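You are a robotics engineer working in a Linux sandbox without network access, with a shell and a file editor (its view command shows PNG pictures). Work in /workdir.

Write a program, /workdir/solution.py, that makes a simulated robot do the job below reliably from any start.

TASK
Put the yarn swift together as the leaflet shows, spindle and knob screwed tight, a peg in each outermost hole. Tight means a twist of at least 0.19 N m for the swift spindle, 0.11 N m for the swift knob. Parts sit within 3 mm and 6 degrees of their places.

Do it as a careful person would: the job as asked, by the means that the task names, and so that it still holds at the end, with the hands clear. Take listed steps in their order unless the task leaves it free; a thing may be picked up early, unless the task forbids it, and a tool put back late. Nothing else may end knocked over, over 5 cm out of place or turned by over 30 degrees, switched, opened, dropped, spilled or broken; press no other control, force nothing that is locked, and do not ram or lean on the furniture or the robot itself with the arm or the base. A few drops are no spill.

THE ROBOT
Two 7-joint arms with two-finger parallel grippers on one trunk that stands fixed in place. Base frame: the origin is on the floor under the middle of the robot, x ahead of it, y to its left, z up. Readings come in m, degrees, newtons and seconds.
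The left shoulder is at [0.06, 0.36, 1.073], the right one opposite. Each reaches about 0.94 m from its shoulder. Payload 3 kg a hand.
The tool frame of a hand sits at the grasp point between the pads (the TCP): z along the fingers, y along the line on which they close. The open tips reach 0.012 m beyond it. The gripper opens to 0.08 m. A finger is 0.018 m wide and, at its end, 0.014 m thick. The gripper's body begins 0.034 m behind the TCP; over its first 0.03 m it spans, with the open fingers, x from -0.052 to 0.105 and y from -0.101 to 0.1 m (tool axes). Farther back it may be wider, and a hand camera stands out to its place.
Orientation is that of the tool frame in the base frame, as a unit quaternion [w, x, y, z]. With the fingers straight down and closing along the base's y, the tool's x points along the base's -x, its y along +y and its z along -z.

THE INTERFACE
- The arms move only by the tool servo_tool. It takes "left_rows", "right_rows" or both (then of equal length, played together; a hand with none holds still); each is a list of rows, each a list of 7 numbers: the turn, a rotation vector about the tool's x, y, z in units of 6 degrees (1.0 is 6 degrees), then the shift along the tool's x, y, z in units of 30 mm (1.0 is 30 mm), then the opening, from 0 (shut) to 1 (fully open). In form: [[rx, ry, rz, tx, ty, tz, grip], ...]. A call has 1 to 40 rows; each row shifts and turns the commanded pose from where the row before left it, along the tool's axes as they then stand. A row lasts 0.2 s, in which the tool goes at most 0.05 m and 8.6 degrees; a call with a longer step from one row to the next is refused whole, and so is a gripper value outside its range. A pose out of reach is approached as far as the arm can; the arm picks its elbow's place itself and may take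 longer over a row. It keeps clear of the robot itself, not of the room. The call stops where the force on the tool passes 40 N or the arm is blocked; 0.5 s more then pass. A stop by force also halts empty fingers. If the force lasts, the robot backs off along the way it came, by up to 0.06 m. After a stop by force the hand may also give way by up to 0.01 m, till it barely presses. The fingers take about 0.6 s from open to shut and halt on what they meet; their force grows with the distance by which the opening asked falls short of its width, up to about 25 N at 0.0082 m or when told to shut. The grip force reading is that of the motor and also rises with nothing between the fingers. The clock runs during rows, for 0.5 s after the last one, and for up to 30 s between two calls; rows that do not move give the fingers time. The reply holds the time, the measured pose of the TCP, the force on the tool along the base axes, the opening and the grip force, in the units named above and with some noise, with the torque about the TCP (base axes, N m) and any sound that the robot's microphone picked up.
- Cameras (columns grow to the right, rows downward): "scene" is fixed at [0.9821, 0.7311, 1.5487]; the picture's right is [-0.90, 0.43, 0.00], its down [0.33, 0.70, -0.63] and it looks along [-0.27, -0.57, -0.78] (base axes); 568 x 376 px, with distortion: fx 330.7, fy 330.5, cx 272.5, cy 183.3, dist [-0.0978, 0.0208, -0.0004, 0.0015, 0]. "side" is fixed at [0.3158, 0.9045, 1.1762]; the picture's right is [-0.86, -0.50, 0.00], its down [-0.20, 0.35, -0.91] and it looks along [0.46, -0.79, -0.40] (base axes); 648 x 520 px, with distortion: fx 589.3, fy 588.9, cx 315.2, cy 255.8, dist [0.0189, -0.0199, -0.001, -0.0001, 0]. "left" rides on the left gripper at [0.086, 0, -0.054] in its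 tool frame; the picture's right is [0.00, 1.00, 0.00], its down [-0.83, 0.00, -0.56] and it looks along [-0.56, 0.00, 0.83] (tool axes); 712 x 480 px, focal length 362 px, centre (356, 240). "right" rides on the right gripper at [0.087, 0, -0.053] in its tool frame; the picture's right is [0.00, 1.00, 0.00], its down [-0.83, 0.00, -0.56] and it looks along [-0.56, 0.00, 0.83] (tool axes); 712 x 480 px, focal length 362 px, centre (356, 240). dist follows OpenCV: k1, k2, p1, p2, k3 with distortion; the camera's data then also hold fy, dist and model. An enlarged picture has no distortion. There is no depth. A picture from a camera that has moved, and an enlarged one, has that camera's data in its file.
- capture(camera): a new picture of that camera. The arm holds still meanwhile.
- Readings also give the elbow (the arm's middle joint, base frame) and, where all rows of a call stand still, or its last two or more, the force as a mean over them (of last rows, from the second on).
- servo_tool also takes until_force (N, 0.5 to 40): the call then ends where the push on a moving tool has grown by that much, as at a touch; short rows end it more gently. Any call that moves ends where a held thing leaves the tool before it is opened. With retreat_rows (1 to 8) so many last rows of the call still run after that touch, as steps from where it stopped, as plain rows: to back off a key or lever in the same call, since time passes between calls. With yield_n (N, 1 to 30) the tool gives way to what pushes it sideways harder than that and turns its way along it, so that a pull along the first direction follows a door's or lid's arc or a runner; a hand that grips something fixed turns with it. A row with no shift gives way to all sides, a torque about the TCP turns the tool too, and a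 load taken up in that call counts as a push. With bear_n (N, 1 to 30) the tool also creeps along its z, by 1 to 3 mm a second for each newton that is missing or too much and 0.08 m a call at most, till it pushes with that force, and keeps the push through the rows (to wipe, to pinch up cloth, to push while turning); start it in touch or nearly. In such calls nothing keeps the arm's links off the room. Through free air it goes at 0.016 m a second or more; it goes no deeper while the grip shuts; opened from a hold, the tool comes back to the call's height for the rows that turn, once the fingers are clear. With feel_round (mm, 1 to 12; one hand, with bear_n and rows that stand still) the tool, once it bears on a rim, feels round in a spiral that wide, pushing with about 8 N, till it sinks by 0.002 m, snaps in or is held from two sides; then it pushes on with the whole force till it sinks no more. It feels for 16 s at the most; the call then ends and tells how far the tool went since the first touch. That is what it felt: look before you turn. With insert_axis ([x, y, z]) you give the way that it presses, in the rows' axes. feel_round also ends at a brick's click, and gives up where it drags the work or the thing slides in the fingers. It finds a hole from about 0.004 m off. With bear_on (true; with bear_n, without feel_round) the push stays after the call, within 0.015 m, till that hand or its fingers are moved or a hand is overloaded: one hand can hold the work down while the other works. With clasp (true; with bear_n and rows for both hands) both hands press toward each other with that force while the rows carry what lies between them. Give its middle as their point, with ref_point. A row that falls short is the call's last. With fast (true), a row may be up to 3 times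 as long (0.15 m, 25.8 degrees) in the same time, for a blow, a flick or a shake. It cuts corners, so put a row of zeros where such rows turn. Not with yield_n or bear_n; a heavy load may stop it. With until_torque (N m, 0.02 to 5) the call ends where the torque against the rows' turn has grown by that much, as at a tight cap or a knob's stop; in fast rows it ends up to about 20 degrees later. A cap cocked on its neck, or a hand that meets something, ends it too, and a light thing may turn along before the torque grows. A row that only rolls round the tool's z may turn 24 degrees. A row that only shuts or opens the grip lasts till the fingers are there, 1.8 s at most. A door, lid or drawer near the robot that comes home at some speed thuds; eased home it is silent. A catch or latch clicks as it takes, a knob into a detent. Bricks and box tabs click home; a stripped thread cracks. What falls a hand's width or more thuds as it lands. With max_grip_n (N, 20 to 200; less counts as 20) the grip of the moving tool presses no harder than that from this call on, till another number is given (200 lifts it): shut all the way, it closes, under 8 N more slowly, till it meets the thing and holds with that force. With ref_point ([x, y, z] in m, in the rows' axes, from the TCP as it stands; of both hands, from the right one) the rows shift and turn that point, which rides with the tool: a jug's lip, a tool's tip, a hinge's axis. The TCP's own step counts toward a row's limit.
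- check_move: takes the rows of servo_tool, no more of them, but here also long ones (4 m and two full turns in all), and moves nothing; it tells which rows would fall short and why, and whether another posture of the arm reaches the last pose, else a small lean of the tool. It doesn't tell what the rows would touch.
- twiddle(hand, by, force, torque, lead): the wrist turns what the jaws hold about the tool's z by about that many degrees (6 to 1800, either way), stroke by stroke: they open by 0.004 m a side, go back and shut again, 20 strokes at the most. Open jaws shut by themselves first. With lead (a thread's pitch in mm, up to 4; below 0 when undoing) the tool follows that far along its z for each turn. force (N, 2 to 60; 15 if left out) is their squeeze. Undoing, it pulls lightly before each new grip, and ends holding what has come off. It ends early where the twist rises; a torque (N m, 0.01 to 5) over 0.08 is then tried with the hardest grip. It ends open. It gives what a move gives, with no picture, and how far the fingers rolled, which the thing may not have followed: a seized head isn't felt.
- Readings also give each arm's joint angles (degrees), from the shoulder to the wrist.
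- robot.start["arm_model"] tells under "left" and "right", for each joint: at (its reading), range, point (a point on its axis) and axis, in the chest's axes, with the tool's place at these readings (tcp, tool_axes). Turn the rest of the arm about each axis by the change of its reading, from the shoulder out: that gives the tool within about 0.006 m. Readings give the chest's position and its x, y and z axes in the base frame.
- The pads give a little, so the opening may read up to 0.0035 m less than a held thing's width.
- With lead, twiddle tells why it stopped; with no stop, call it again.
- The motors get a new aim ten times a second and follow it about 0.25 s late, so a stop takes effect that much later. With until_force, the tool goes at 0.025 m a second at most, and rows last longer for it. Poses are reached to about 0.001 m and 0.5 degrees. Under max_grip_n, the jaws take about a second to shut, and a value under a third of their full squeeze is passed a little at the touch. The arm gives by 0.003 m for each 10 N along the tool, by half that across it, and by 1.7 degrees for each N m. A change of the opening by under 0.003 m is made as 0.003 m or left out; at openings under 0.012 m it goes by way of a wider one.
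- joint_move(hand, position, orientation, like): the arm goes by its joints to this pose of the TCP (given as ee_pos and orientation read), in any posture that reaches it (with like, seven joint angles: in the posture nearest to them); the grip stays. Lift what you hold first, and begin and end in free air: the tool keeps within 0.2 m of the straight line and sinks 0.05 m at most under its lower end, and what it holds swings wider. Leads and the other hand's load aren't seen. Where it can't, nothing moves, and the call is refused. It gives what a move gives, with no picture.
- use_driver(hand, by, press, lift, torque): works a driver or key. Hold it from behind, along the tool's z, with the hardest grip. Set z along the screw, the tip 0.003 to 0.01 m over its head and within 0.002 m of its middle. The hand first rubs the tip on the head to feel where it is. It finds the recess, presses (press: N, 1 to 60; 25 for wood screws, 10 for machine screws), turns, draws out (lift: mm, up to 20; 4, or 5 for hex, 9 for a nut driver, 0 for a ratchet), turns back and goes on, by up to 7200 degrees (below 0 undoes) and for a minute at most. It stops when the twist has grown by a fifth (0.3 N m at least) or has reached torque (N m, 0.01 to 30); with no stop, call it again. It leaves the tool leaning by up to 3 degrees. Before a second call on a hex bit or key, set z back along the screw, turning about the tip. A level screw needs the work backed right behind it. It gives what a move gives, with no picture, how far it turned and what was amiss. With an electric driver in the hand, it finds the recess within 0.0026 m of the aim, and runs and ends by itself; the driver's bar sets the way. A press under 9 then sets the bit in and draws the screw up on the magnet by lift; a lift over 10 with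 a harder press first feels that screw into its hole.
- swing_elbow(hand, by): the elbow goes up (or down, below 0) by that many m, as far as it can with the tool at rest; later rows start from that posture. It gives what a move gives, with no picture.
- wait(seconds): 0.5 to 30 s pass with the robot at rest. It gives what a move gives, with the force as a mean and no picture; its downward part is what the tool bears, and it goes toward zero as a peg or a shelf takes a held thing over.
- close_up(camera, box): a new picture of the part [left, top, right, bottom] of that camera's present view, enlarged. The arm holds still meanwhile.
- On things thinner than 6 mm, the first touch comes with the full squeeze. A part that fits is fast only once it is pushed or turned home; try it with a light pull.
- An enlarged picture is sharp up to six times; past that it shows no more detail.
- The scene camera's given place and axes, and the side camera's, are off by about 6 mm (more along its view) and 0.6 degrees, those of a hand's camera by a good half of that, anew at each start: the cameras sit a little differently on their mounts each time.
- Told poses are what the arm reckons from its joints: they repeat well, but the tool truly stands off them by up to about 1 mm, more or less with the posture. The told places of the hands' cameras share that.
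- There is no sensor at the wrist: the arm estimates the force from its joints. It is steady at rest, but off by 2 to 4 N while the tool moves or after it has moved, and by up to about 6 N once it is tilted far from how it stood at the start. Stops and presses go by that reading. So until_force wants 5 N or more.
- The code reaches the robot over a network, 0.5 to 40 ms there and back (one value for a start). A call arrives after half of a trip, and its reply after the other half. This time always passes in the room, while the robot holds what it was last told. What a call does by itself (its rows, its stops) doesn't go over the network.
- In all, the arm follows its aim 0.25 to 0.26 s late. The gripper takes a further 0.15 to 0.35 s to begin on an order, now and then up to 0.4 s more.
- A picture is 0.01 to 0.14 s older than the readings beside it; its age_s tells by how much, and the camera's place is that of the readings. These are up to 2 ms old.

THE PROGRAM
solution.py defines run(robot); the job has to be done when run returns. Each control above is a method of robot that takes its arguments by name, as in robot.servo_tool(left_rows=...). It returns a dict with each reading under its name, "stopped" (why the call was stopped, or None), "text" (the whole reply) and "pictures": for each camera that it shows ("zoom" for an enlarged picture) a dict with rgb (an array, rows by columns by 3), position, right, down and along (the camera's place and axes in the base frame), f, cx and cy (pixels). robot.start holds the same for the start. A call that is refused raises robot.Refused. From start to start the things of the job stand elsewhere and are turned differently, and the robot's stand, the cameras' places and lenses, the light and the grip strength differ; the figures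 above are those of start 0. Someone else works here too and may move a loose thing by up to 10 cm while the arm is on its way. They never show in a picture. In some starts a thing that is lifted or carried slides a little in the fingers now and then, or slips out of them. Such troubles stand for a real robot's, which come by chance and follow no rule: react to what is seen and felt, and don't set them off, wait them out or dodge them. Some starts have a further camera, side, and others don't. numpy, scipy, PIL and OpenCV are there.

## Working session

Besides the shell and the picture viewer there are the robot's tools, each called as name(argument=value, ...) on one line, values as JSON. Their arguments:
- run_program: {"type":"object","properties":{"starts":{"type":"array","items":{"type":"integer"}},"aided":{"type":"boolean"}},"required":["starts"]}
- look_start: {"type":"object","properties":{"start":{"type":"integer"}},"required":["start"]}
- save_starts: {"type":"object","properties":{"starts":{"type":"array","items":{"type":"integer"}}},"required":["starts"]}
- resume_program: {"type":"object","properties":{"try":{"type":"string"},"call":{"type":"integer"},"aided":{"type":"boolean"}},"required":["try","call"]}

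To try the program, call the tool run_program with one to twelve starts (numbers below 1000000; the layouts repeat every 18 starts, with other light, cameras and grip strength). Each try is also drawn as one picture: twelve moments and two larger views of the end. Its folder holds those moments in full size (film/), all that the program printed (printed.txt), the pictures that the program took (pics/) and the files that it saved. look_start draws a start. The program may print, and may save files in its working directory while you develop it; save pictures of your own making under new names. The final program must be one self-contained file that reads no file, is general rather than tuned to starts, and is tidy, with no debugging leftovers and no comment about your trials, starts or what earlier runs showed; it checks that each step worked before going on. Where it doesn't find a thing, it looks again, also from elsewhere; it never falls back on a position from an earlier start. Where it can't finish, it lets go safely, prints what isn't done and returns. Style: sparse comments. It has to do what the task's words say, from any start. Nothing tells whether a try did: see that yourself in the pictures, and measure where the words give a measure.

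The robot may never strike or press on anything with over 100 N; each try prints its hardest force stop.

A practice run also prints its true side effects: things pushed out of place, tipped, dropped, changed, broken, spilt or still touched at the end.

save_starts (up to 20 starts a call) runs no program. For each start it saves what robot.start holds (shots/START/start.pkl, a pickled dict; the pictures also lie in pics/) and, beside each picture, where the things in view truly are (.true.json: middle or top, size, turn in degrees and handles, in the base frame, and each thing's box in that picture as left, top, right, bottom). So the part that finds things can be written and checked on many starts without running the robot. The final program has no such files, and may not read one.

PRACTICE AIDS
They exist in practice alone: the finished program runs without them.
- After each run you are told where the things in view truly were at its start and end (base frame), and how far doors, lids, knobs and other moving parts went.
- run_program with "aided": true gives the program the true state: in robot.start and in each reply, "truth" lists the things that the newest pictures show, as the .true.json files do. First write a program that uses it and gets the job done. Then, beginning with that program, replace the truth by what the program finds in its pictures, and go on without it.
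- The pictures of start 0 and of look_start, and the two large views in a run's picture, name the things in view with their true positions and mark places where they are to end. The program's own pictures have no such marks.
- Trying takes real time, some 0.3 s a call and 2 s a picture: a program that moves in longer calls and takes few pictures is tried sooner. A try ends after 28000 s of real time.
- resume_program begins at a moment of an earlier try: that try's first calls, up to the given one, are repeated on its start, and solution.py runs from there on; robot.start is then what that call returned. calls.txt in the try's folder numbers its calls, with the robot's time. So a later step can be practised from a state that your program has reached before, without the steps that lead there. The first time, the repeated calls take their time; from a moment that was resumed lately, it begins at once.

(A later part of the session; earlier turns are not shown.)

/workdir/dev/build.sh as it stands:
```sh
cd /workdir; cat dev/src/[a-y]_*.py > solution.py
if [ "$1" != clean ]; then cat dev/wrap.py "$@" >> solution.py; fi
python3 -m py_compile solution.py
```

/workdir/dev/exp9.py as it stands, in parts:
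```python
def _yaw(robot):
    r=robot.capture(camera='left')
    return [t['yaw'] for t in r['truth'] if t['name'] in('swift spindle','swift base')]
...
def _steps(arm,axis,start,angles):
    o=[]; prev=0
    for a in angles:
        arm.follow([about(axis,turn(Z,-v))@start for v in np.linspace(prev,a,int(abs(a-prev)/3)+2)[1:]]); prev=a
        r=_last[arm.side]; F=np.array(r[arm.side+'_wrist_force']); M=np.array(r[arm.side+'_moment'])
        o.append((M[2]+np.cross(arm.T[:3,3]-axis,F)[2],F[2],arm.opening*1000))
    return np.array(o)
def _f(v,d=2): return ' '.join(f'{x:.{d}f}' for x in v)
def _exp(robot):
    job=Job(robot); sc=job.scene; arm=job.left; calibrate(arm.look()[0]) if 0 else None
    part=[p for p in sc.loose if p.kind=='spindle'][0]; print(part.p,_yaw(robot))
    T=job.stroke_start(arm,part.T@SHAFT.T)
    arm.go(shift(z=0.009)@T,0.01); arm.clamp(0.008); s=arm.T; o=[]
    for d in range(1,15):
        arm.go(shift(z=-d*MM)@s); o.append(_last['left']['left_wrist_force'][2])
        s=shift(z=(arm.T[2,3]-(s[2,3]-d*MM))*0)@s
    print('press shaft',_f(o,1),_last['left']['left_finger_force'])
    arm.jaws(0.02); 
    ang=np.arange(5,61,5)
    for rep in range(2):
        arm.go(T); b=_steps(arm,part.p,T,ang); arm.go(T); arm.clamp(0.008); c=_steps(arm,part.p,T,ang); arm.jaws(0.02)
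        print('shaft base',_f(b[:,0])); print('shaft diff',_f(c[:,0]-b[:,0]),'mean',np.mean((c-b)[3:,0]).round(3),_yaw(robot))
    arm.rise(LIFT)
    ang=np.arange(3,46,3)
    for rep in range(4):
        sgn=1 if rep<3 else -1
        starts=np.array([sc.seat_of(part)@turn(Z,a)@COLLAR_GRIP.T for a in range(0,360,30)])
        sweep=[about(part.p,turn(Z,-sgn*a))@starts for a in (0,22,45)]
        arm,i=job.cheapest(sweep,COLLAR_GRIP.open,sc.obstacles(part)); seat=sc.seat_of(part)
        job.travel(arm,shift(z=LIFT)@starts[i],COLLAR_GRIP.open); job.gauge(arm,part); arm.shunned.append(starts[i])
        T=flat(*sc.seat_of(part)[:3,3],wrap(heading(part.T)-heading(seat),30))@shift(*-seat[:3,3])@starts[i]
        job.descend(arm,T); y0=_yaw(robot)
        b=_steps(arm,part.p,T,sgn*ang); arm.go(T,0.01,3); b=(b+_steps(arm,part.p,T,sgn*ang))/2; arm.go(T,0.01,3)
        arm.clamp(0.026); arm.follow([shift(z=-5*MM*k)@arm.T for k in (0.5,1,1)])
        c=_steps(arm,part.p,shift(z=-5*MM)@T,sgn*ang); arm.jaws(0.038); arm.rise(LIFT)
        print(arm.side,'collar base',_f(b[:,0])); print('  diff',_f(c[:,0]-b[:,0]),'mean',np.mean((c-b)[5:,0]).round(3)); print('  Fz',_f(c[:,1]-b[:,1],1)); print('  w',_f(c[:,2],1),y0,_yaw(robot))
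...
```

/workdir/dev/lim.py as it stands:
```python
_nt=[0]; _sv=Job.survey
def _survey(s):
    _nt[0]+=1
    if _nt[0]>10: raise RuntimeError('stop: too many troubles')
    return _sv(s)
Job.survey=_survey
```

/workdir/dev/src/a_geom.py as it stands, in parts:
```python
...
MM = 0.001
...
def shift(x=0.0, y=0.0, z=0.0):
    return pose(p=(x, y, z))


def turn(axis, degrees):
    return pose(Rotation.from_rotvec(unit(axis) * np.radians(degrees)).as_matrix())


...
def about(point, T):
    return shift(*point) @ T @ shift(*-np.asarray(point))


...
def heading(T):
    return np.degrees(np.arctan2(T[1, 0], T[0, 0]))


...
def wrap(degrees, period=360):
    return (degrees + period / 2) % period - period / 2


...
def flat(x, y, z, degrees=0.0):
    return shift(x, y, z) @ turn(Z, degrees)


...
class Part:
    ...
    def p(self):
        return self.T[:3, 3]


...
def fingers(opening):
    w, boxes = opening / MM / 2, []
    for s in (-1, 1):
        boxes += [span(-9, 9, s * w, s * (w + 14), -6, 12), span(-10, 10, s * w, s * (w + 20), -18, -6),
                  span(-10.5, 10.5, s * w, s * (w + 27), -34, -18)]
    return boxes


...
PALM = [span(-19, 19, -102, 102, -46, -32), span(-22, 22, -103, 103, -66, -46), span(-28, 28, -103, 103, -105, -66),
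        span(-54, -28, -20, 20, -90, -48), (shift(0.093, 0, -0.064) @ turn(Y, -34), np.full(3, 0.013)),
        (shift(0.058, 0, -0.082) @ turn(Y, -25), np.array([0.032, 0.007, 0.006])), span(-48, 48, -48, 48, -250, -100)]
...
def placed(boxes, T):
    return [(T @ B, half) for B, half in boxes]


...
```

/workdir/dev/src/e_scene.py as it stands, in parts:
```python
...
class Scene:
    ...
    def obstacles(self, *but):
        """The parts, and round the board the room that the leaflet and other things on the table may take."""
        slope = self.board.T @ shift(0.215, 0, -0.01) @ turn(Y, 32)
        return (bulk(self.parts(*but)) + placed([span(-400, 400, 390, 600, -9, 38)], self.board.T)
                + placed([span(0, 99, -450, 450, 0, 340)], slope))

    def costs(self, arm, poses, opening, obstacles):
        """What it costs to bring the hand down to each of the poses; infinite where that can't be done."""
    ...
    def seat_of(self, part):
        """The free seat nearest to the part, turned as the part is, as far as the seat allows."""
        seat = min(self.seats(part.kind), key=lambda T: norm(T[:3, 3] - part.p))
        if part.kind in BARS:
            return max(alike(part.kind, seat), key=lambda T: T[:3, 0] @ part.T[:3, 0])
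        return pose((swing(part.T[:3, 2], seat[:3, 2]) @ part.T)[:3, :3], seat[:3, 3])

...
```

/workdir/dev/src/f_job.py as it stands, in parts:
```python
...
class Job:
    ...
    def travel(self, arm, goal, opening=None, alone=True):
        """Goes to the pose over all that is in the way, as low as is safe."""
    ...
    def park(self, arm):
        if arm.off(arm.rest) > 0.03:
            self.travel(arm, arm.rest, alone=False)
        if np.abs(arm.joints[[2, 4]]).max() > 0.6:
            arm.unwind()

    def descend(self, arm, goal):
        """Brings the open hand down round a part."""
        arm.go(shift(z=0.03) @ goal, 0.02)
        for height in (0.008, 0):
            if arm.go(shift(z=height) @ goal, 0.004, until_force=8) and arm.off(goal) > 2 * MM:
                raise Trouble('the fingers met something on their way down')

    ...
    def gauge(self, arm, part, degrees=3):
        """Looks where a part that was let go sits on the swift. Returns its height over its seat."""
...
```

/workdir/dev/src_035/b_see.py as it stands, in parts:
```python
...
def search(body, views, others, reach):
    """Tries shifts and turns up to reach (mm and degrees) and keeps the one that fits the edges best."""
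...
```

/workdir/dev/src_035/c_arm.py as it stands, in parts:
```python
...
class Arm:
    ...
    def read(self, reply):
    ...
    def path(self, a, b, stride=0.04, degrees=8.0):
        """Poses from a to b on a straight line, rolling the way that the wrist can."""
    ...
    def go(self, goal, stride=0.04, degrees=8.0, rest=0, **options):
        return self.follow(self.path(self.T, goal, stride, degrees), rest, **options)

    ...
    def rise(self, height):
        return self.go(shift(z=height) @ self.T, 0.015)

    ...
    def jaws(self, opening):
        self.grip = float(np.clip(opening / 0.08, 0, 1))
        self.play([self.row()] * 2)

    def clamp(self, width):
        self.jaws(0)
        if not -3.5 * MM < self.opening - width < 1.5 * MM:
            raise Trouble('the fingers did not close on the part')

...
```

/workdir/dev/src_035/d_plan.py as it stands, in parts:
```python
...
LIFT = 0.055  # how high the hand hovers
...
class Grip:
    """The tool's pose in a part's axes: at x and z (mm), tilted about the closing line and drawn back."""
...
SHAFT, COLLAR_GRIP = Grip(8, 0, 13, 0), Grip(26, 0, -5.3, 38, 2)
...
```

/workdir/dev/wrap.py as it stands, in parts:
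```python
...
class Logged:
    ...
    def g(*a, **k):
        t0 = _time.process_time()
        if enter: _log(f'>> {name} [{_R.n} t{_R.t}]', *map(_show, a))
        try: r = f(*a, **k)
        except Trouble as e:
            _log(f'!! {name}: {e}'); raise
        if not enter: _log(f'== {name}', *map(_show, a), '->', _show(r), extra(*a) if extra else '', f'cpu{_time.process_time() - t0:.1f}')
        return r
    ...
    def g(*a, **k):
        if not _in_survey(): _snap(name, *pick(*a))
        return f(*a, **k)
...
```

```bash
cd /workdir; python3 - <<'E'
s=open('dev/exp9.py').read()
s=s[:s.index('def _exp')]+'''def _exp(robot):
    job=Job(robot); sc=job.scene; arm=job.left; R=job.right
    part=[p for p in sc.loose if p.kind=='spindle'][0]; print(_yaw(robot)); job.park(arm)
    grips=[Grip(40,s*112,5.5,t) for s in (-1,1) for t in (-34,-25,25,34)]
    st=np.array([sc.base.T@g.T@turn(Z,a) for g in grips for a in (0,180)]); c=sc.costs(R,st,0.052,sc.obstacles(sc.base))+np.where((st[:,1,3]<0.12)&(st[:,1,2]>0),0,np.inf)+10*st[:,1,0]; H=st[c.argmin()]; print(c,H)
    job.travel(R,shift(z=LIFT)@H,0.052); job.descend(R,H); R.clamp(0.04); R.go(shift(z=-2*MM)@R.T)
    ob=sc.obstacles; hand=placed(fingers(0.04)+PALM,R.T); sc.obstacles=lambda *a: ob(*a)+hand
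    ang=np.arange(3,46,3); allv=[]
    for sgn in (1,1,-1,1,1,-1,1):
        starts=np.array([sc.seat_of(part)@turn(Z,a)@COLLAR_GRIP.T for a in range(0,360,30)])
        sweep=[about(part.p,turn(Z,-sgn*a))@starts for a in (0,22,45)]
        cost=sum(sc.costs(arm,p,COLLAR_GRIP.open,sc.obstacles(part)) for p in sweep)+np.where(sweep[1][:,1,2]<-0.4,0,np.inf); i=cost.argmin(); seat=sc.seat_of(part)
        if np.isinf(cost[i]): print('none'); break
        job.travel(arm,shift(z=LIFT)@starts[i],COLLAR_GRIP.open,alone=False)
        try: job.gauge(arm,part)
        except Trouble as e: print(e)
        T=flat(*sc.seat_of(part)[:3,3],wrap(heading(part.T)-heading(seat),30))@shift(*-seat[:3,3])@starts[i]
        job.descend(arm,T); y0=_yaw(robot)
        b=_steps(arm,part.p,T,sgn*ang); arm.go(T,0.01,3)
        arm.clamp(0.026)
        c=_steps(arm,part.p,T,sgn*ang); arm.jaws(0.038); arm.rise(LIFT)
        print(sgn,'base',_f(b[:,0])); print('  diff',_f(c[:,0]-b[:,0]),'mean',np.mean((c-b)[5:,0]).round(3),'Fz',_f([np.mean(c[:,1]-b[:,1])],1),y0,_yaw(robot))
_run=_exp
'''
open('dev/exp10.py','w').write(s)
E
sh dev/build.sh dev/pre.py dev/exp10.py
```

```text
(no output)
```

resume_program(try="034_start48", call=224, aided=true)

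```text
start 48: the program ran to its end; ended at 773 s after 312 calls; force stops 0; side effects: swift board is still touched; swift foot is still touched; picture: runs/041_start48/film.png
truly, at the start (base frame, m): cross foot middle [0.828, -0.003, 0.74], turned 88.0 degrees; spacer ring middle [0.626, 0.22, 0.739], turned -93.0 degrees; lower arm middle [0.755, 0.418, 0.738], turned 0.0 degrees; upper arm middle [0.755, 0.493, 0.738], turned 0.0 degrees; yarn peg middle [0.695, -0.162, 0.774], turned -90.0 degrees; yarn peg middle [0.755, -0.162, 0.774], turned -90.0 degrees; yarn peg middle [0.815, -0.162, 0.774], turned -90.0 degrees; yarn peg middle [0.875, -0.162, 0.774], turned -90.0 degrees; swift spindle middle [0.591, -0.143, 0.74], turned 31.0 degrees; swift knob middle [0.587, -0.069, 0.74], turned -89.0 degrees; swift base middle [0.755, 0.168, 0.74], turned -90.0 degrees; swift board middle [0.755, 0.168, 0.73], turned -90.0 degrees
truly, at the end (base frame, m): cross foot middle [0.753, 0.171, 0.74], turned -1.0 degrees; spacer ring middle [0.626, 0.22, 0.739], turned -93.0 degrees; lower arm middle [0.755, 0.418, 0.738], turned 0.0 degrees; upper arm middle [0.755, 0.493, 0.738], turned 0.0 degrees; yarn peg middle [0.695, -0.162, 0.774], turned -90.0 degrees; yarn peg middle [0.755, -0.162, 0.774], turned -90.0 degrees; yarn peg middle [0.815, -0.162, 0.774], turned -91.0 degrees; yarn peg middle [0.875, -0.161, 0.774], turned -90.0 degrees; swift spindle middle [0.753, 0.171, 0.773], turned 34.0 degrees; swift knob middle [0.587, -0.069, 0.74], turned -89.0 degrees; swift base middle [0.753, 0.171, 0.74], turned -91.0 degrees; swift board middle [0.755, 0.168, 0.73], turned -90.0 degrees; swift leaflet middle [1.078, 0.16, 0.853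], turned -86.0 degrees; shipping carton back bottom flap middle [0.874, -0.272, 0.659], turned to 0.0 degrees (shut 90.0, open 0.0); shipping carton right bottom flap middle [0.878, -0.302, 0.652], turned to -0.0 degrees (shut 90.0, open 0.0); kit tray middle [1.0, -0.157, 0.493], turned -90.0 degrees
truly, parts that move: shipping carton back bottom flap turns from 90 (shut) to 0 (open) degrees: 0 at the start, 0 to 0 on the way, 0 at the end; shipping carton right bottom flap turns from 90 (shut) to 0 (open) degrees: -0 at the start, -0 to -0 on the way, -0 at the end
[49.0, -91.0]
[ inf  inf -7.4 10.9  inf  inf  inf  inf  inf  inf  inf  inf  inf  inf  inf  inf] [[-0.  -1.   0.   0.8]
 [-0.9  0.   0.4  0.1]
 [-0.4  0.  -0.9  0.7]
 [ 0.   0.   0.   1. ]]
1 base -0.12 -0.19 -0.05 -0.10 -0.01 -0.16 -0.18 -0.15 -0.13 0.00 -0.16 -0.06 -0.09 -0.11 -0.14
  diff -0.08 0.11 0.05 0.12 -0.08 0.36 0.37 0.27 0.18 0.03 0.19 0.26 0.22 0.17 0.20 mean 0.227 Fz 0.9 [49.0, -91.0] [35.0, -91.0]
1 base -0.14 -0.04 -0.02 -0.03 0.03 -0.04 0.15 -0.07 -0.17 -0.05 -0.06 -0.07 -0.16 0.01 -0.05
  diff 0.08 0.03 0.14 0.13 -0.10 -0.11 -0.23 0.20 0.19 0.10 0.06 0.15 0.28 0.07 0.15 mean 0.086 Fz 0.6 [35.0, -91.0] [33.0, -91.0]
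-1 base -0.12 -0.05 -0.11 -0.24 -0.20 -0.15 -0.17 -0.17 -0.12 -0.08 -0.03 0.03 -0.14 -0.12 -0.15
  diff -0.23 -0.17 -0.03 0.08 0.07 -0.13 -0.16 0.09 -0.17 -0.10 -0.23 -0.36 -0.09 -0.20 -0.10 mean -0.146 Fz 0.6 [33.0, -91.0] [43.0, -91.0]
1 base -0.13 -0.16 -0.24 -0.31 -0.22 -0.20 -0.08 -0.22 -0.10 -0.13 -0.23 -0.04 -0.14 -0.19 -0.18
  diff 0.27 0.36 0.27 0.33 0.20 0.18 0.14 0.39 0.06 0.17 0.17 0.13 0.10 0.10 0.17 mean 0.16 Fz -2.4 [43.0, -91.0] [34.0, -91.0]
1 base -0.14 -0.22 -0.14 -0.18 -0.09 -0.10 -0.12 -0.21 -0.15 -0.12 -0.17 -0.13 -0.12 -0.05 -0.08
  diff 0.21 0.33 0.21 0.21 0.10 0.29 0.28 0.29 0.10 0.19 0.32 0.31 0.33 0.03 0.23 mean 0.239 Fz 2.3 [34.0, -91.0] [32.0, -91.0]
-1 base 0.01 -0.02 -0.12 -0.12 -0.08 -0.17 -0.17 -0.31 -0.20 -0.11 -0.12 -0.15 -0.08 -0.10 -0.11
  diff -0.39 -0.27 -0.08 -0.14 -0.33 -0.11 -0.09 0.16 -0.07 -0.07 -0.02 -0.17 -0.29 -0.07 -0.11 mean -0.084 Fz -0.0 [33.0, -91.0] [37.0, -91.0]
1 base -0.17 -0.13 -0.13 -0.05 -0.01 -0.12 -0.01 -0.09 -0.06 -0.18 -0.33 -0.20 -0.30 -0.16 -0.22
  diff 0.29 0.14 0.07 0.00 0.08 0.33 0.07 0.03 0.05 0.22 0.27 0.31 0.44 0.25 0.10 mean 0.207 Fz 1.2 [37.0, -91.0] [34.0, -91.0]
calls 312 pics 31 sim 772.6 real 1172 cpu 7
```

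```bash
cd /workdir; cat > dev/yaws.py <<'E'
import sys,pickle,re,os
import numpy as np
for run in sys.argv[1:]:
    f=open(f'{run}/replies.pkl','rb'); s=pickle.load(f); R=[]
    while True:
        try: R.append(pickle.load(f))
        except EOFError: break
    L=open(f'{run}/trace.txt').read().split('\n')
    marks=[(int(re.search(r'\[(\d+) t',l).group(1)),l.split()[1],l) for l in L if l.startswith('>> ')]
    def yaw(n,name):
        for k in range(n-1,max(-1,n-14),-1):
            for t in R[k][2].get('truth') or []:
                if t['name']==name: return t['yaw']
        return np.nan
    w=lambda a:(a+180)%360-180
    N=max(r[2].get('left_finger_force',0) for r in R)
    o=f'{os.path.basename(run)} N{N:.0f}'
    for i,(n,name,l) in enumerate(marks):
        if name=='tighten':
            e=[m[0] for m in marks[i+1:] if m[1]=='step'][0]; r0=yaw(n,'swift spindle')-yaw(n,'swift base')
            cs=[k+1 for k in range(n,e) if R[k][0]=='close_up'][1::2]
            o+=' collar '+' '.join(f"{w(r0-yaw(k,'swift spindle')+yaw(k,'swift base')):.0f}(b{w(yaw(n,'swift base')-yaw(k,'swift base')):.0f})" for k in cs)
        if name=='screw' and 'knob' in l:
            e=[m[0] for m in marks[i+1:] if m[1]=='step'][0]; cs=[k+1 for k in range(n,e) if R[k][0]=='close_up'][-4:]
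            kn=lambda k:yaw(k,'swift knob')-yaw(k,'swift base'); k0=kn(cs[-1])
            o+=' knob '+' '.join(f"{w(k0-kn(k)):.0f}(b{w(yaw(cs[0],'swift base')-yaw(k,'swift base')):.0f},s{w(r0-yaw(k,'swift spindle')+yaw(k,'swift base')):.0f})" for k in cs)
            E=max(k+1 for k in range(len(R)) if any(t['name']=='swift knob' for t in R[k][2].get('truth') or []))
            o+=f" end knob{w(k0-kn(E)):.0f} spindle{w(r0-yaw(E,'swift spindle')+yaw(E,'swift base')):.0f}"
    print(o)
E
python3 dev/yaws.py runs/034_* runs/035_*
```

```text
034_start20 N29 collar 12(b0) 13(b6) knob -127(b0,s13) -11(b0,s13) -2(b0,s17) 0(b2,s19) end knob-1 spindle19
034_start39 N42 collar 14(b6) 15(b6) knob -16(b0,s14) -1(b0,s14) -5(b0,s15) 0(b0,s15) end knob-1 spindle15
034_start41 N43 collar 12(b1) 13(b10) 21(b10) 22(b12) knob -17(b0,s22) -121(b0,s22) -3(b0,s22) 0(b16,s22) end knob-1 spindle22
034_start43 N23 collar 15(b0) 16(b3) knob -1(b0,s18) -1(b0,s18) -1(b0,s19) 0(b0,s19) end knob0 spindle19
034_start45 N23 collar 14(b2) 15(b3) knob -1(b0,s19) -1(b0,s19) 0(b0,s19) 0(b0,s20) end knob0 spindle20
034_start47 N24 collar 14(b0) 14(b4) knob 0(b0,s20) 0(b0,s20) 1(b0,s20) 0(b1,s20) end knob0 spindle20
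034_start48 N24 collar 13(b0) 15(b0) knob -132(b0,s15) 123(b0,s15) -3(b0,s15) 0(b0,s19) end knob0 spindle19
034_start52 N45 collar 13(b3) 14(b4) knob -42(b0,s14) -12(b0,s14) -1(b4,s19) 0(b17,s20) end knob0 spindle20
035_start54 N23 collar 15(b1) 17(b6) knob -24(b0,s17) -129(b0,s17) -2(b3,s19) 0(b6,s21) end knob0 spindle21
035_start55 N24 collar 15(b0) 37(b4) 38(b5) knob -54(b0,s39) -5(b0,s39) 0(b0,s39) 0(b0,s39) end knob0 spindle39
035_start57 N35 collar 11(b0) 13(b6) knob -19(b0,s12) -124(b0,s12) -7(b3,s14) 0(b7,s16) end knob0 spindle16
035_start58 N33 collar 13(b3) 14(b5) knob -16(b0,s14) -8(b0,s14) -1(b0,s14) 0(b0,s15) end knob0 spindle15
035_start60 N24 collar 14(b0) 15(b4) knob -124(b0,s14) -5(b0,s18) -1(b0,s19) 0(b0,s19) end knob-1 spindle19
035_start62 N23 collar 15(b0) 18(b5) knob -13(b0,s18) -1(b3,s21) 0(b3,s21) 0(b3,s21) end knob0 spindle21
035_start64 N35 collar 14(b3) 14(b7) knob -23(b0,s15) -5(b0,s15) -6(b0,s19) 0(b9,s20) end knob0 spindle20
035_start67 N38 collar 13(b7) 14(b10) knob -16(b0,s14) -122(b0,s14) -7(b0,s14) 0(b8,s16) end knob0 spindle16
035_start68 N29 collar 16(b1) 16(b7) knob -16(b0,s17) -121(b0,s17) -1(b0,s18) 0(b0,s18) end knob0 spindle18
035_start69 N40 collar 12(b2) 13(b10) knob -88(b0,s13) -16(b0,s13) -1(b0,s13) 0(b0,s14) end knob0 spindle14
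035_start71 N32 collar 12(b1) 13(b2) knob -18(b0,s13) -123(b0,s13) -2(b0,s15) 0(b0,s16) end knob0 spindle16
035_start74 N33 collar 12(b1) 13(b4) knob -20(b0,s13) -125(b0,s13) -2(b0,s17) 0(b0,s18) end knob0 spindle17
```

```bash
cd /workdir; sed -i 's/>10/>18/' dev/lim.py; cp -r dev/src dev/src_041; sh dev/build.sh dev/lim.py
```

```text
(no output)
```

run_program(starts=[75,76,77,78,79,80,81,82,83,84,85,86], aided=true)

```text
start 75: the program ran to its end; ended at 1022 s after 697 calls; force stops 0; side effects: none; picture: runs/042_start75/film.png
truly, at the start (base frame, m): cross foot middle [0.755, -0.077, 0.74], turned 0.0 degrees; spacer ring middle [0.633, 0.176, 0.739], turned -6.0 degrees; lower arm middle [0.755, 0.418, 0.738], turned 0.0 degrees; upper arm middle [0.755, 0.493, 0.738], turned 0.0 degrees; yarn peg middle [0.695, -0.162, 0.774], turned -90.0 degrees; yarn peg middle [0.755, -0.162, 0.774], turned -90.0 degrees; yarn peg middle [0.815, -0.162, 0.774], turned -90.0 degrees; yarn peg middle [0.875, -0.162, 0.774], turned -90.0 degrees; swift spindle middle [0.716, -0.009, 0.74], turned -145.0 degrees; swift knob middle [0.603, 0.01, 0.74], turned -84.0 degrees; swift base middle [0.755, 0.168, 0.74], turned -90.0 degrees; swift board middle [0.755, 0.168, 0.73], turned -90.0 degrees; shipping carton back bottom flap middle [0.874, -0.272, 0.659], turned to 0.0 degrees (shut 90.0, open 0.0); shipping carton right bottom flap middle [0.877, -0.302, 0.652], turned to -0.0 degrees (shut 90.0, open 0.0)
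truly, at the end (base frame, m): cross foot middle [0.759, 0.169, 0.74], turned -61.0 degrees; spacer ring middle [0.759, 0.168, 0.775], turned 162.0 degrees; lower arm middle [0.759, 0.168, 0.794], turned -150.0 degrees; upper arm middle [0.759, 0.168, 0.794], turned -61.0 degrees; yarn peg middle [0.898, 0.248, 0.835], turned 45.0 degrees; yarn peg middle [0.683, 0.31, 0.835], turned 164.0 degrees; yarn peg middle [0.836, 0.027, 0.835], turned -44.0 degrees; yarn peg middle [0.62, 0.088, 0.835], turned 10.0 degrees; swift spindle middle [0.759, 0.169, 0.773], turned -34.0 degrees; swift knob middle [0.759, 0.169, 0.815], turned 77.0 degrees; napkin middle [0.854, 0.655, 0.739], its own corners [[0.776, 0.746, 0.725], [0.782, 0.582, 0.725], [0.929, 0.57, 0.736], [0.922, 0.715, 0.725]], 35% lying open; white bin middle [0.852, 0.655, 0.74], turned -90.0 degrees
truly, parts that move: shipping carton back bottom flap turns from 90 (shut) to 0 (open) degrees: 0 at the start, 0 to 0 on the way, 0 at the end; shipping carton right bottom flap turns from 90 (shut) to 0 (open) degrees: -0 at the start, -0 to -0 on the way, -0 at the end
Trying again: the ring is not where it was.
calls 697 pics 164 sim 1022.2 real 2411 cpu 97

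start 76: the program ran to its end; ended at 1269 s after 852 calls; force stops 0; side effects: none; picture: runs/042_start76/film.png
truly, at the start (base frame, m): cross foot middle [0.755, -0.077, 0.74], turned 0.0 degrees; spacer ring middle [0.635, 0.249, 0.739], turned -123.0 degrees; lower arm middle [0.755, 0.418, 0.738], turned 0.0 degrees; upper arm middle [0.71, 0.506, 0.738], turned 7.0 degrees; yarn peg middle [0.695, -0.162, 0.774], turned -90.0 degrees; yarn peg middle [0.755, -0.162, 0.774], turned -90.0 degrees; yarn peg middle [0.815, -0.162, 0.774], turned -90.0 degrees; yarn peg middle [0.875, -0.162, 0.774], turned -90.0 degrees; swift spindle middle [0.594, 0.005, 0.74], turned -151.0 degrees; swift knob middle [0.68, -0.002, 0.74], turned 139.0 degrees; swift base middle [0.755, 0.168, 0.74], turned -90.0 degrees; swift board middle [0.755, 0.168, 0.73], turned -90.0 degrees
truly, at the end (base frame, m): cross foot middle [0.772, 0.164, 0.74], turned -7.0 degrees; spacer ring middle [0.773, 0.164, 0.775], turned 38.0 degrees; lower arm middle [0.773, 0.163, 0.794], turned -98.0 degrees; upper arm middle [0.773, 0.163, 0.794], turned 173.0 degrees; yarn peg middle [0.932, 0.142, 0.835], turned 136.0 degrees; yarn peg middle [0.794, 0.322, 0.835], turned 100.0 degrees; yarn peg middle [0.752, 0.005, 0.835], turned 64.0 degrees; yarn peg middle [0.614, 0.183, 0.835], turned -29.0 degrees; swift spindle middle [0.773, 0.163, 0.773], turned 39.0 degrees; swift knob middle [0.773, 0.163, 0.815], turned 144.0 degrees; napkin middle [0.854, 0.655, 0.739], its own corners [[0.776, 0.746, 0.725], [0.782, 0.582, 0.725], [0.928, 0.57, 0.736], [0.922, 0.715, 0.725]], 35% lying open; white bin middle [0.852, 0.655, 0.74], turned -90.0 degrees
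truly, parts that move: shipping carton back bottom flap turns from 90 (shut) to 0 (open) degrees: 0 at the start, 0 to 0 on the way, 0 at the end; shipping carton right bottom flap turns from 90 (shut) to 0 (open) degrees: -0 at the start, -0 to -0 on the way, -0 at the end
Trying again: the foot is not where it was.
calls 852 pics 201 sim 1268.7 real 2982 cpu 125

start 77: the program ran to its end; ended at 1079 s after 722 calls; force stops 0; side effects: none; picture: runs/042_start77/film.png
truly, at the start (base frame, m): cross foot middle [0.755, -0.077, 0.74], turned 0.0 degrees; spacer ring middle [0.641, 0.153, 0.739], turned -96.0 degrees; lower arm middle [0.755, 0.418, 0.738], turned 0.0 degrees; upper arm middle [0.755, 0.493, 0.738], turned 0.0 degrees; yarn peg middle [0.695, -0.162, 0.774], turned -90.0 degrees; yarn peg middle [0.755, -0.162, 0.774], turned -90.0 degrees; yarn peg middle [0.815, -0.162, 0.774], turned -90.0 degrees; yarn peg middle [0.875, -0.162, 0.774], turned -90.0 degrees; swift spindle middle [0.586, -0.084, 0.74], turned 16.0 degrees; swift knob middle [0.579, -0.176, 0.74], turned 66.0 degrees; swift base middle [0.755, 0.168, 0.74], turned -90.0 degrees; swift board middle [0.755, 0.168, 0.73], turned -90.0 degrees
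truly, at the end (base frame, m): cross foot middle [0.773, 0.16, 0.74], turned -6.0 degrees; spacer ring middle [0.774, 0.16, 0.775], turned 68.0 degrees; lower arm middle [0.774, 0.16, 0.794], turned -98.0 degrees; upper arm middle [0.774, 0.16, 0.794], turned 173.0 degrees; yarn peg middle [0.795, 0.319, 0.835], turned 97.0 degrees; yarn peg middle [0.932, 0.14, 0.835], turned 136.0 degrees; yarn peg middle [0.753, 0.001, 0.835], turned 63.0 degrees; yarn peg middle [0.615, 0.179, 0.835], turned -27.0 degrees; swift spindle middle [0.774, 0.16, 0.773], turned 23.0 degrees; swift knob middle [0.774, 0.16, 0.815], turned 117.0 degrees; napkin middle [0.854, 0.655, 0.739], its own corners [[0.776, 0.746, 0.725], [0.782, 0.582, 0.725], [0.929, 0.57, 0.736], [0.922, 0.715, 0.725]], 35% lying open; white bin middle [0.852, 0.655, 0.74], turned -90.0 degrees
calls 722 pics 171 sim 1078.6 real 2510 cpu 100

start 78: the program ran to its end; ended at 1540 s after 928 calls; force stops 0; side effects: none; picture: runs/042_start78/film.png
truly, at the start (base frame, m): cross foot middle [0.755, -0.077, 0.74], turned 0.0 degrees; spacer ring middle [0.555, 0.329, 0.738], turned 63.0 degrees; lower arm middle [0.755, 0.418, 0.738], turned 0.0 degrees; upper arm middle [0.755, 0.493, 0.738], turned 0.0 degrees; yarn peg middle [0.695, -0.162, 0.774], turned -90.0 degrees; yarn peg middle [0.755, -0.162, 0.774], turned -90.0 degrees; yarn peg middle [0.815, -0.162, 0.774], turned -90.0 degrees; yarn peg middle [0.875, -0.162, 0.774], turned -90.0 degrees; swift spindle middle [0.771, -0.008, 0.74], turned -120.0 degrees; swift knob middle [0.581, -0.075, 0.74], turned -103.0 degrees; swift base middle [0.755, 0.168, 0.74], turned -90.0 degrees; swift board middle [0.755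, 0.168, 0.73], turned -90.0 degrees
truly, at the end (base frame, m): cross foot middle [0.764, 0.166, 0.74], turned -27.0 degrees; spacer ring middle [0.764, 0.166, 0.775], turned -40.0 degrees; lower arm middle [0.764, 0.165, 0.794], turned -119.0 degrees; upper arm middle [0.764, 0.165, 0.794], turned 151.0 degrees; yarn peg middle [0.842, 0.305, 0.835], turned 80.0 degrees; yarn peg middle [0.905, 0.088, 0.834], turned 143.0 degrees; yarn peg middle [0.686, 0.026, 0.835], turned 42.0 degrees; yarn peg middle [0.625, 0.242, 0.836], turned -49.0 degrees; swift spindle middle [0.764, 0.166, 0.773], turned 14.0 degrees; swift knob middle [0.764, 0.166, 0.815], turned -31.0 degrees; napkin middle [0.854, 0.655, 0.739], its own corners [[0.776, 0.746, 0.725], [0.782, 0.582, 0.725], [0.929, 0.57, 0.736], [0.922, 0.715, 0.725]], 35% lying open; white bin middle [0.852, 0.655, 0.74], turned -90.0 degrees
Trying again: the spindle is not where it was.
Trying again: the spindle is not where it was.
Trying again: the spindle is not where it was.
Trying again: the spindle is not where it was.
Trying again: the spindle is not where it was.
Trying again: the spindle is not where it was.
Trying again: the spindle is not where it was.
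calls 928 pics 220 sim 1539.9 real 2936 cpu 145

start 79: the program ran to its end; ended at 1011 s after 683 calls; force stops 0; side effects: none; picture: runs/042_start79/film.png
truly, at the start (base frame, m): cross foot middle [0.713, -0.068, 0.74], turned 172.0 degrees; spacer ring middle [0.555, 0.253, 0.738], turned -99.0 degrees; lower arm middle [0.755, 0.418, 0.738], turned 0.0 degrees; upper arm middle [0.755, 0.493, 0.738], turned 0.0 degrees; yarn peg middle [0.695, -0.162, 0.774], turned -90.0 degrees; yarn peg middle [0.755, -0.162, 0.774], turned -90.0 degrees; yarn peg middle [0.815, -0.162, 0.774], turned -90.0 degrees; yarn peg middle [0.875, -0.162, 0.774], turned -90.0 degrees; swift spindle middle [0.595, -0.137, 0.74], turned -121.0 degrees; swift knob middle [0.692, 0.016, 0.74], turned 59.0 degrees; swift base middle [0.755, 0.168, 0.74], turned -90.0 degrees; swift board middle [0.755, 0.168, 0.73], turned -90.0 degrees
truly, at the end (base frame, m): cross foot middle [0.762, 0.175, 0.74], turned -11.0 degrees; spacer ring middle [0.762, 0.175, 0.775], turned 175.0 degrees; lower arm middle [0.762, 0.175, 0.794], turned -101.0 degrees; upper arm middle [0.763, 0.175, 0.794], turned 168.0 degrees; yarn peg middle [0.793, 0.332, 0.835], turned 97.0 degrees; yarn peg middle [0.92, 0.143, 0.834], turned 130.0 degrees; yarn peg middle [0.732, 0.017, 0.835], turned 60.0 degrees; yarn peg middle [0.606, 0.207, 0.836], turned -33.0 degrees; swift spindle middle [0.762, 0.175, 0.773], turned 42.0 degrees; swift knob middle [0.762, 0.175, 0.815], turned 107.0 degrees; napkin middle [0.854, 0.655, 0.739], its own corners [[0.776, 0.746, 0.725], [0.782, 0.582, 0.725], [0.929, 0.57, 0.736], [0.922, 0.715, 0.725]], 35% lying open; white bin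 middle [0.852, 0.655, 0.74], turned -90.0 degrees
Trying again: the foot is not where it was.
calls 683 pics 158 sim 1010.8 real 2299 cpu 98

start 80: the program ran to its end; ended at 1020 s after 705 calls; force stops 0; side effects: none; picture: runs/042_start80/film.png
truly, at the start (base frame, m): cross foot middle [0.669, -0.066, 0.74], turned -5.0 degrees; spacer ring middle [0.652, 0.166, 0.739], turned 125.0 degrees; lower arm middle [0.755, 0.418, 0.738], turned 0.0 degrees; upper arm middle [0.809, 0.504, 0.738], turned 175.0 degrees; yarn peg middle [0.695, -0.162, 0.774], turned -90.0 degrees; yarn peg middle [0.755, -0.162, 0.774], turned -90.0 degrees; yarn peg middle [0.815, -0.162, 0.774], turned -90.0 degrees; yarn peg middle [0.875, -0.162, 0.774], turned -90.0 degrees; swift spindle middle [0.695, 0.008, 0.74], turned -157.0 degrees; swift knob middle [0.635, -0.002, 0.74], turned -90.0 degrees; swift base middle [0.755, 0.168, 0.74], turned -90.0 degrees; swift board middle [0.755, 0.168, 0.73], turned -90.0 degrees; shipping carton back bottom flap middle [0.874, -0.272, 0.659], turned to 0.0 degrees (shut 90.0, open 0.0); shipping carton right bottom flap middle [0.878, -0.302, 0.652], turned to -0.0 degrees (shut 90.0, open 0.0)
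truly, at the end (base frame, m): cross foot middle [0.759, 0.181, 0.74], turned -30.0 degrees; spacer ring middle [0.76, 0.18, 0.775], turned -92.0 degrees; lower arm middle [0.759, 0.181, 0.794], turned -121.0 degrees; upper arm middle [0.759, 0.181, 0.794], turned -30.0 degrees; yarn peg middle [0.841, 0.318, 0.835], turned 76.0 degrees; yarn peg middle [0.897, 0.102, 0.836], turned 163.0 degrees; yarn peg middle [0.676, 0.043, 0.835], turned 51.0 degrees; yarn peg middle [0.619, 0.26, 0.834], turned -50.0 degrees; swift spindle middle [0.759, 0.181, 0.773], turned -3.0 degrees; swift knob middle [0.759, 0.181, 0.815], turned -35.0 degrees; napkin middle [0.854, 0.655, 0.739], its own corners [[0.776, 0.746, 0.725], [0.782, 0.582, 0.725], [0.928, 0.57, 0.736], [0.922, 0.715, 0.725]], 35% lying open; white bin middle [0.852, 0.655, 0.74], turned -90.0 degrees
truly, parts that move: shipping carton back bottom flap turns from 90 (shut) to 0 (open) degrees: 0 at the start, 0 to 0 on the way, 0 at the end; shipping carton right bottom flap turns from 90 (shut) to 0 (open) degrees: -0 at the start, -0 to -0 on the way, -0 at the end
calls 705 pics 167 sim 1020.2 real 2489 cpu 100

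start 81: the program ran to its end; ended at 1055 s after 739 calls; force stops 0; side effects: none; picture: runs/042_start81/film.png
truly, at the start (base frame, m): cross foot middle [0.755, -0.077, 0.74], turned 0.0 degrees; spacer ring middle [0.563, 0.318, 0.739], turned 97.0 degrees; lower arm middle [0.714, 0.43, 0.738], turned -177.0 degrees; upper arm middle [0.755, 0.493, 0.738], turned 0.0 degrees; yarn peg middle [0.695, -0.162, 0.774], turned -90.0 degrees; yarn peg middle [0.755, -0.162, 0.774], turned -90.0 degrees; yarn peg middle [0.815, -0.162, 0.774], turned -90.0 degrees; yarn peg middle [0.875, -0.162, 0.774], turned -90.0 degrees; swift spindle middle [0.583, -0.146, 0.74], turned -177.0 degrees; swift knob middle [0.595, -0.087, 0.74], turned -2.0 degrees; swift base middle [0.755, 0.168, 0.74], turned -90.0 degrees; swift board middle [0.755, 0.168, 0.73], turned -90.0 degrees
truly, at the end (base frame, m): cross foot middle [0.752, 0.159, 0.74], turned -9.0 degrees; spacer ring middle [0.753, 0.159, 0.775], turned -102.0 degrees; lower arm middle [0.753, 0.159, 0.794], turned 80.0 degrees; upper arm middle [0.753, 0.159, 0.794], turned 172.0 degrees; yarn peg middle [0.78, 0.317, 0.835], turned 95.0 degrees; yarn peg middle [0.911, 0.135, 0.836], turned 155.0 degrees; yarn peg middle [0.726, 0.001, 0.835], turned 62.0 degrees; yarn peg middle [0.594, 0.182, 0.834], turned -28.0 degrees; swift spindle middle [0.753, 0.159, 0.773], turned 53.0 degrees; swift knob middle [0.753, 0.159, 0.815], turned 44.0 degrees; napkin middle [0.854, 0.655, 0.739], its own corners [[0.776, 0.746, 0.725], [0.782, 0.582, 0.725], [0.928, 0.57, 0.736], [0.922, 0.715, 0.725]], 35% lying open; white bin middle [0.852, 0.655, 0.74], turned -90.0 degrees
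calls 739 pics 171 sim 1055.5 real 2473 cpu 109

start 82: the program ran to its end; ended at 934 s after 634 calls; force stops 0; side effects: none; picture: runs/042_start82/film.png
truly, at the start (base frame, m): cross foot middle [0.708, -0.07, 0.74], turned -3.0 degrees; spacer ring middle [0.675, 0.141, 0.739], turned -137.0 degrees; lower arm middle [0.786, 0.406, 0.738], turned 178.0 degrees; upper arm middle [0.755, 0.493, 0.738], turned 0.0 degrees; yarn peg middle [0.695, -0.162, 0.774], turned -90.0 degrees; yarn peg middle [0.755, -0.162, 0.774], turned -90.0 degrees; yarn peg middle [0.815, -0.162, 0.774], turned -90.0 degrees; yarn peg middle [0.875, -0.162, 0.774], turned -90.0 degrees; swift spindle middle [0.565, -0.173, 0.737], turned -176.0 degrees; swift knob middle [0.586, 0.021, 0.74], turned -73.0 degrees; swift base middle [0.755, 0.168, 0.74], turned -90.0 degrees; swift board middle [0.755, 0.168, 0.73], turned -90.0 degrees
truly, at the end (base frame, m): cross foot middle [0.753, 0.162, 0.74], turned -15.0 degrees; spacer ring middle [0.753, 0.162, 0.775], turned 26.0 degrees; lower arm middle [0.753, 0.162, 0.794], turned 74.0 degrees; upper arm middle [0.753, 0.162, 0.794], turned 165.0 degrees; yarn peg middle [0.797, 0.316, 0.835], turned 93.0 degrees; yarn peg middle [0.909, 0.12, 0.834], turned 147.0 degrees; yarn peg middle [0.71, 0.007, 0.835], turned 55.0 degrees; yarn peg middle [0.599, 0.203, 0.836], turned -36.0 degrees; swift spindle middle [0.753, 0.162, 0.773], turned 31.0 degrees; swift knob middle [0.753, 0.162, 0.815], turned -33.0 degrees; napkin middle [0.854, 0.655, 0.739], its own corners [[0.776, 0.746, 0.725], [0.782, 0.582, 0.725], [0.929, 0.57, 0.736], [0.922, 0.715, 0.725]], 35% lying open; white bin middle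 [0.852, 0.655, 0.74], turned -90.0 degrees
calls 634 pics 149 sim 934.1 real 2243 cpu 102

start 83: the program ran to its end; ended at 1045 s after 711 calls; force stops 0; side effects: none; picture: runs/042_start83/film.png
truly, at the start (base frame, m): cross foot middle [0.755, -0.077, 0.74], turned 0.0 degrees; spacer ring middle [0.585, 0.162, 0.739], turned 104.0 degrees; lower arm middle [0.755, 0.418, 0.738], turned 0.0 degrees; upper arm middle [0.755, 0.493, 0.738], turned 0.0 degrees; yarn peg middle [0.695, -0.162, 0.774], turned -90.0 degrees; yarn peg middle [0.755, -0.162, 0.774], turned -90.0 degrees; yarn peg middle [0.815, -0.162, 0.774], turned -90.0 degrees; yarn peg middle [0.875, -0.162, 0.774], turned -90.0 degrees; swift spindle middle [0.602, -0.139, 0.74], turned -134.0 degrees; swift knob middle [0.667, 0.002, 0.74], turned 136.0 degrees; swift base middle [0.755, 0.168, 0.74], turned -90.0 degrees; swift board middle [0.755, 0.168, 0.73], turned -90.0 degrees
truly, at the end (base frame, m): cross foot middle [0.74, 0.176, 0.74], turned -16.0 degrees; spacer ring middle [0.741, 0.176, 0.775], turned -94.0 degrees; lower arm middle [0.74, 0.176, 0.794], turned -107.0 degrees; upper arm middle [0.74, 0.176, 0.794], turned 164.0 degrees; yarn peg middle [0.787, 0.329, 0.835], turned 90.0 degrees; yarn peg middle [0.895, 0.132, 0.836], turned 147.0 degrees; yarn peg middle [0.694, 0.022, 0.835], turned 55.0 degrees; yarn peg middle [0.586, 0.22, 0.834], turned -35.0 degrees; swift spindle middle [0.741, 0.176, 0.773], turned 8.0 degrees; swift knob middle [0.741, 0.176, 0.815], turned 28.0 degrees; napkin middle [0.854, 0.655, 0.739], its own corners [[0.776, 0.746, 0.725], [0.782, 0.582, 0.725], [0.929, 0.57, 0.736], [0.922, 0.715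, 0.725]], 35% lying open; white bin middle [0.852, 0.655, 0.74], turned -90.0 degrees
calls 711 pics 162 sim 1044.9 real 2404 cpu 110

start 84: the program ran to its end; ended at 1129 s after 751 calls; force stops 0; side effects: none; picture: runs/042_start84/film.png
truly, at the start (base frame, m): cross foot middle [0.828, -0.003, 0.74], turned 87.0 degrees; spacer ring middle [0.626, 0.22, 0.739], turned -93.0 degrees; lower arm middle [0.755, 0.418, 0.738], turned 0.0 degrees; upper arm middle [0.755, 0.493, 0.738], turned 0.0 degrees; yarn peg middle [0.695, -0.162, 0.774], turned -90.0 degrees; yarn peg middle [0.755, -0.162, 0.774], turned -90.0 degrees; yarn peg middle [0.815, -0.162, 0.774], turned -90.0 degrees; yarn peg middle [0.875, -0.162, 0.774], turned -90.0 degrees; swift spindle middle [0.591, -0.143, 0.74], turned 31.0 degrees; swift knob middle [0.587, -0.069, 0.74], turned -89.0 degrees; swift base middle [0.755, 0.168, 0.74], turned -90.0 degrees; swift board middle [0.755, 0.168, 0.73], turned -90.0 degrees
truly, at the end (base frame, m): cross foot middle [0.755, 0.171, 0.74], turned 176.0 degrees; spacer ring middle [0.756, 0.171, 0.775], turned 69.0 degrees; lower arm middle [0.756, 0.171, 0.794], turned -94.0 degrees; upper arm middle [0.756, 0.171, 0.794], turned 176.0 degrees; yarn peg middle [0.768, 0.33, 0.835], turned 89.0 degrees; yarn peg middle [0.916, 0.16, 0.835], turned 160.0 degrees; yarn peg middle [0.743, 0.011, 0.835], turned 69.0 degrees; yarn peg middle [0.596, 0.182, 0.835], turned -24.0 degrees; swift spindle middle [0.755, 0.171, 0.773], turned 26.0 degrees; swift knob middle [0.755, 0.171, 0.815], turned -37.0 degrees; napkin middle [0.854, 0.655, 0.739], its own corners [[0.776, 0.746, 0.725], [0.782, 0.582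, 0.725], [0.929, 0.57, 0.736], [0.922, 0.715, 0.725]], 35% lying open; white bin middle [0.852, 0.655, 0.74], turned -90.0 degrees
Trying again: there is no way to take the foot.
Trying again: there is no way to take the foot.
Trying again: the foot slipped out of the fingers.
calls 751 pics 170 sim 1129.0 real 2447 cpu 137

start 85: the program ran to its end; ended at 969 s after 654 calls; force stops 0; side effects: none; picture: runs/042_start85/film.png
truly, at the start (base frame, m): cross foot middle [0.755, -0.077, 0.74], turned 0.0 degrees; spacer ring middle [0.625, 0.221, 0.739], turned 105.0 degrees; lower arm middle [0.709, 0.399, 0.738], turned -179.0 degrees; upper arm middle [0.755, 0.493, 0.738], turned 0.0 degrees; yarn peg middle [0.695, -0.162, 0.774], turned -90.0 degrees; yarn peg middle [0.755, -0.162, 0.774], turned -90.0 degrees; yarn peg middle [0.815, -0.162, 0.774], turned -90.0 degrees; yarn peg middle [0.875, -0.162, 0.774], turned -90.0 degrees; swift spindle middle [0.572, -0.035, 0.739], turned 165.0 degrees; swift knob middle [0.683, 0.006, 0.74], turned 171.0 degrees; swift base middle [0.755, 0.168, 0.74], turned -90.0 degrees; swift board middle [0.755, 0.168, 0.73], turned -90.0 degrees
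truly, at the end (base frame, m): cross foot middle [0.756, 0.169, 0.74], turned -11.0 degrees; spacer ring middle [0.756, 0.169, 0.775], turned -88.0 degrees; lower arm middle [0.756, 0.169, 0.794], turned 78.0 degrees; upper arm middle [0.756, 0.169, 0.794], turned 168.0 degrees; yarn peg middle [0.789, 0.326, 0.835], turned 93.0 degrees; yarn peg middle [0.913, 0.135, 0.835], turned 151.0 degrees; yarn peg middle [0.723, 0.012, 0.835], turned 60.0 degrees; yarn peg middle [0.6, 0.203, 0.835], turned -32.0 degrees; swift spindle middle [0.756, 0.17, 0.773], turned 19.0 degrees; swift knob middle [0.756, 0.17, 0.815], turned 36.0 degrees; napkin middle [0.854, 0.655, 0.739], its own corners [[0.776, 0.746, 0.725], [0.782, 0.582, 0.725], [0.929, 0.57, 0.736], [0.922, 0.715, 0.725]], 35% lying open; white bin middle [0.852, 0.655, 0.74], turned -90.0 degrees
calls 654 pics 155 sim 969.2 real 2329 cpu 91

start 86: the program ran to its end; ended at 997 s after 691 calls; force stops 0; side effects: none; picture: runs/042_start86/film.png
truly, at the start (base frame, m): cross foot middle [0.755, -0.077, 0.74], turned 0.0 degrees; spacer ring middle [0.57, 0.279, 0.739], turned -18.0 degrees; lower arm middle [0.725, 0.414, 0.738], turned 9.0 degrees; upper arm middle [0.755, 0.493, 0.738], turned 0.0 degrees; yarn peg middle [0.695, -0.162, 0.774], turned -90.0 degrees; yarn peg middle [0.755, -0.162, 0.774], turned -90.0 degrees; yarn peg middle [0.815, -0.162, 0.774], turned -90.0 degrees; yarn peg middle [0.875, -0.162, 0.774], turned -90.0 degrees; swift spindle middle [0.713, -0.022, 0.74], turned -131.0 degrees; swift knob middle [0.613, -0.007, 0.74], turned 14.0 degrees; swift base middle [0.755, 0.168, 0.74], turned -90.0 degrees; swift board middle [0.755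, 0.168, 0.73], turned -90.0 degrees
truly, at the end (base frame, m): cross foot middle [0.753, 0.188, 0.74], turned -106.0 degrees; spacer ring middle [0.754, 0.187, 0.775], turned 53.0 degrees; lower arm middle [0.753, 0.188, 0.794], turned 163.0 degrees; upper arm middle [0.753, 0.188, 0.794], turned 73.0 degrees; yarn peg middle [0.801, 0.341, 0.834], turned 90.0 degrees; yarn peg middle [0.906, 0.14, 0.835], turned 143.0 degrees; yarn peg middle [0.706, 0.035, 0.836], turned 53.0 degrees; yarn peg middle [0.6, 0.236, 0.835], turned -37.0 degrees; swift spindle middle [0.753, 0.187, 0.773], turned -82.0 degrees; swift knob middle [0.753, 0.187, 0.815], turned -32.0 degrees; napkin middle [0.854, 0.655, 0.739], its own corners [[0.776, 0.746, 0.725], [0.782, 0.582, 0.725], [0.929, 0.57, 0.736], [0.922, 0.715, 0.725]], 35% lying open; white bin middle [0.852, 0.655, 0.74], turned -90.0 degrees
calls 691 pics 167 sim 996.8 real 2393 cpu 102
```

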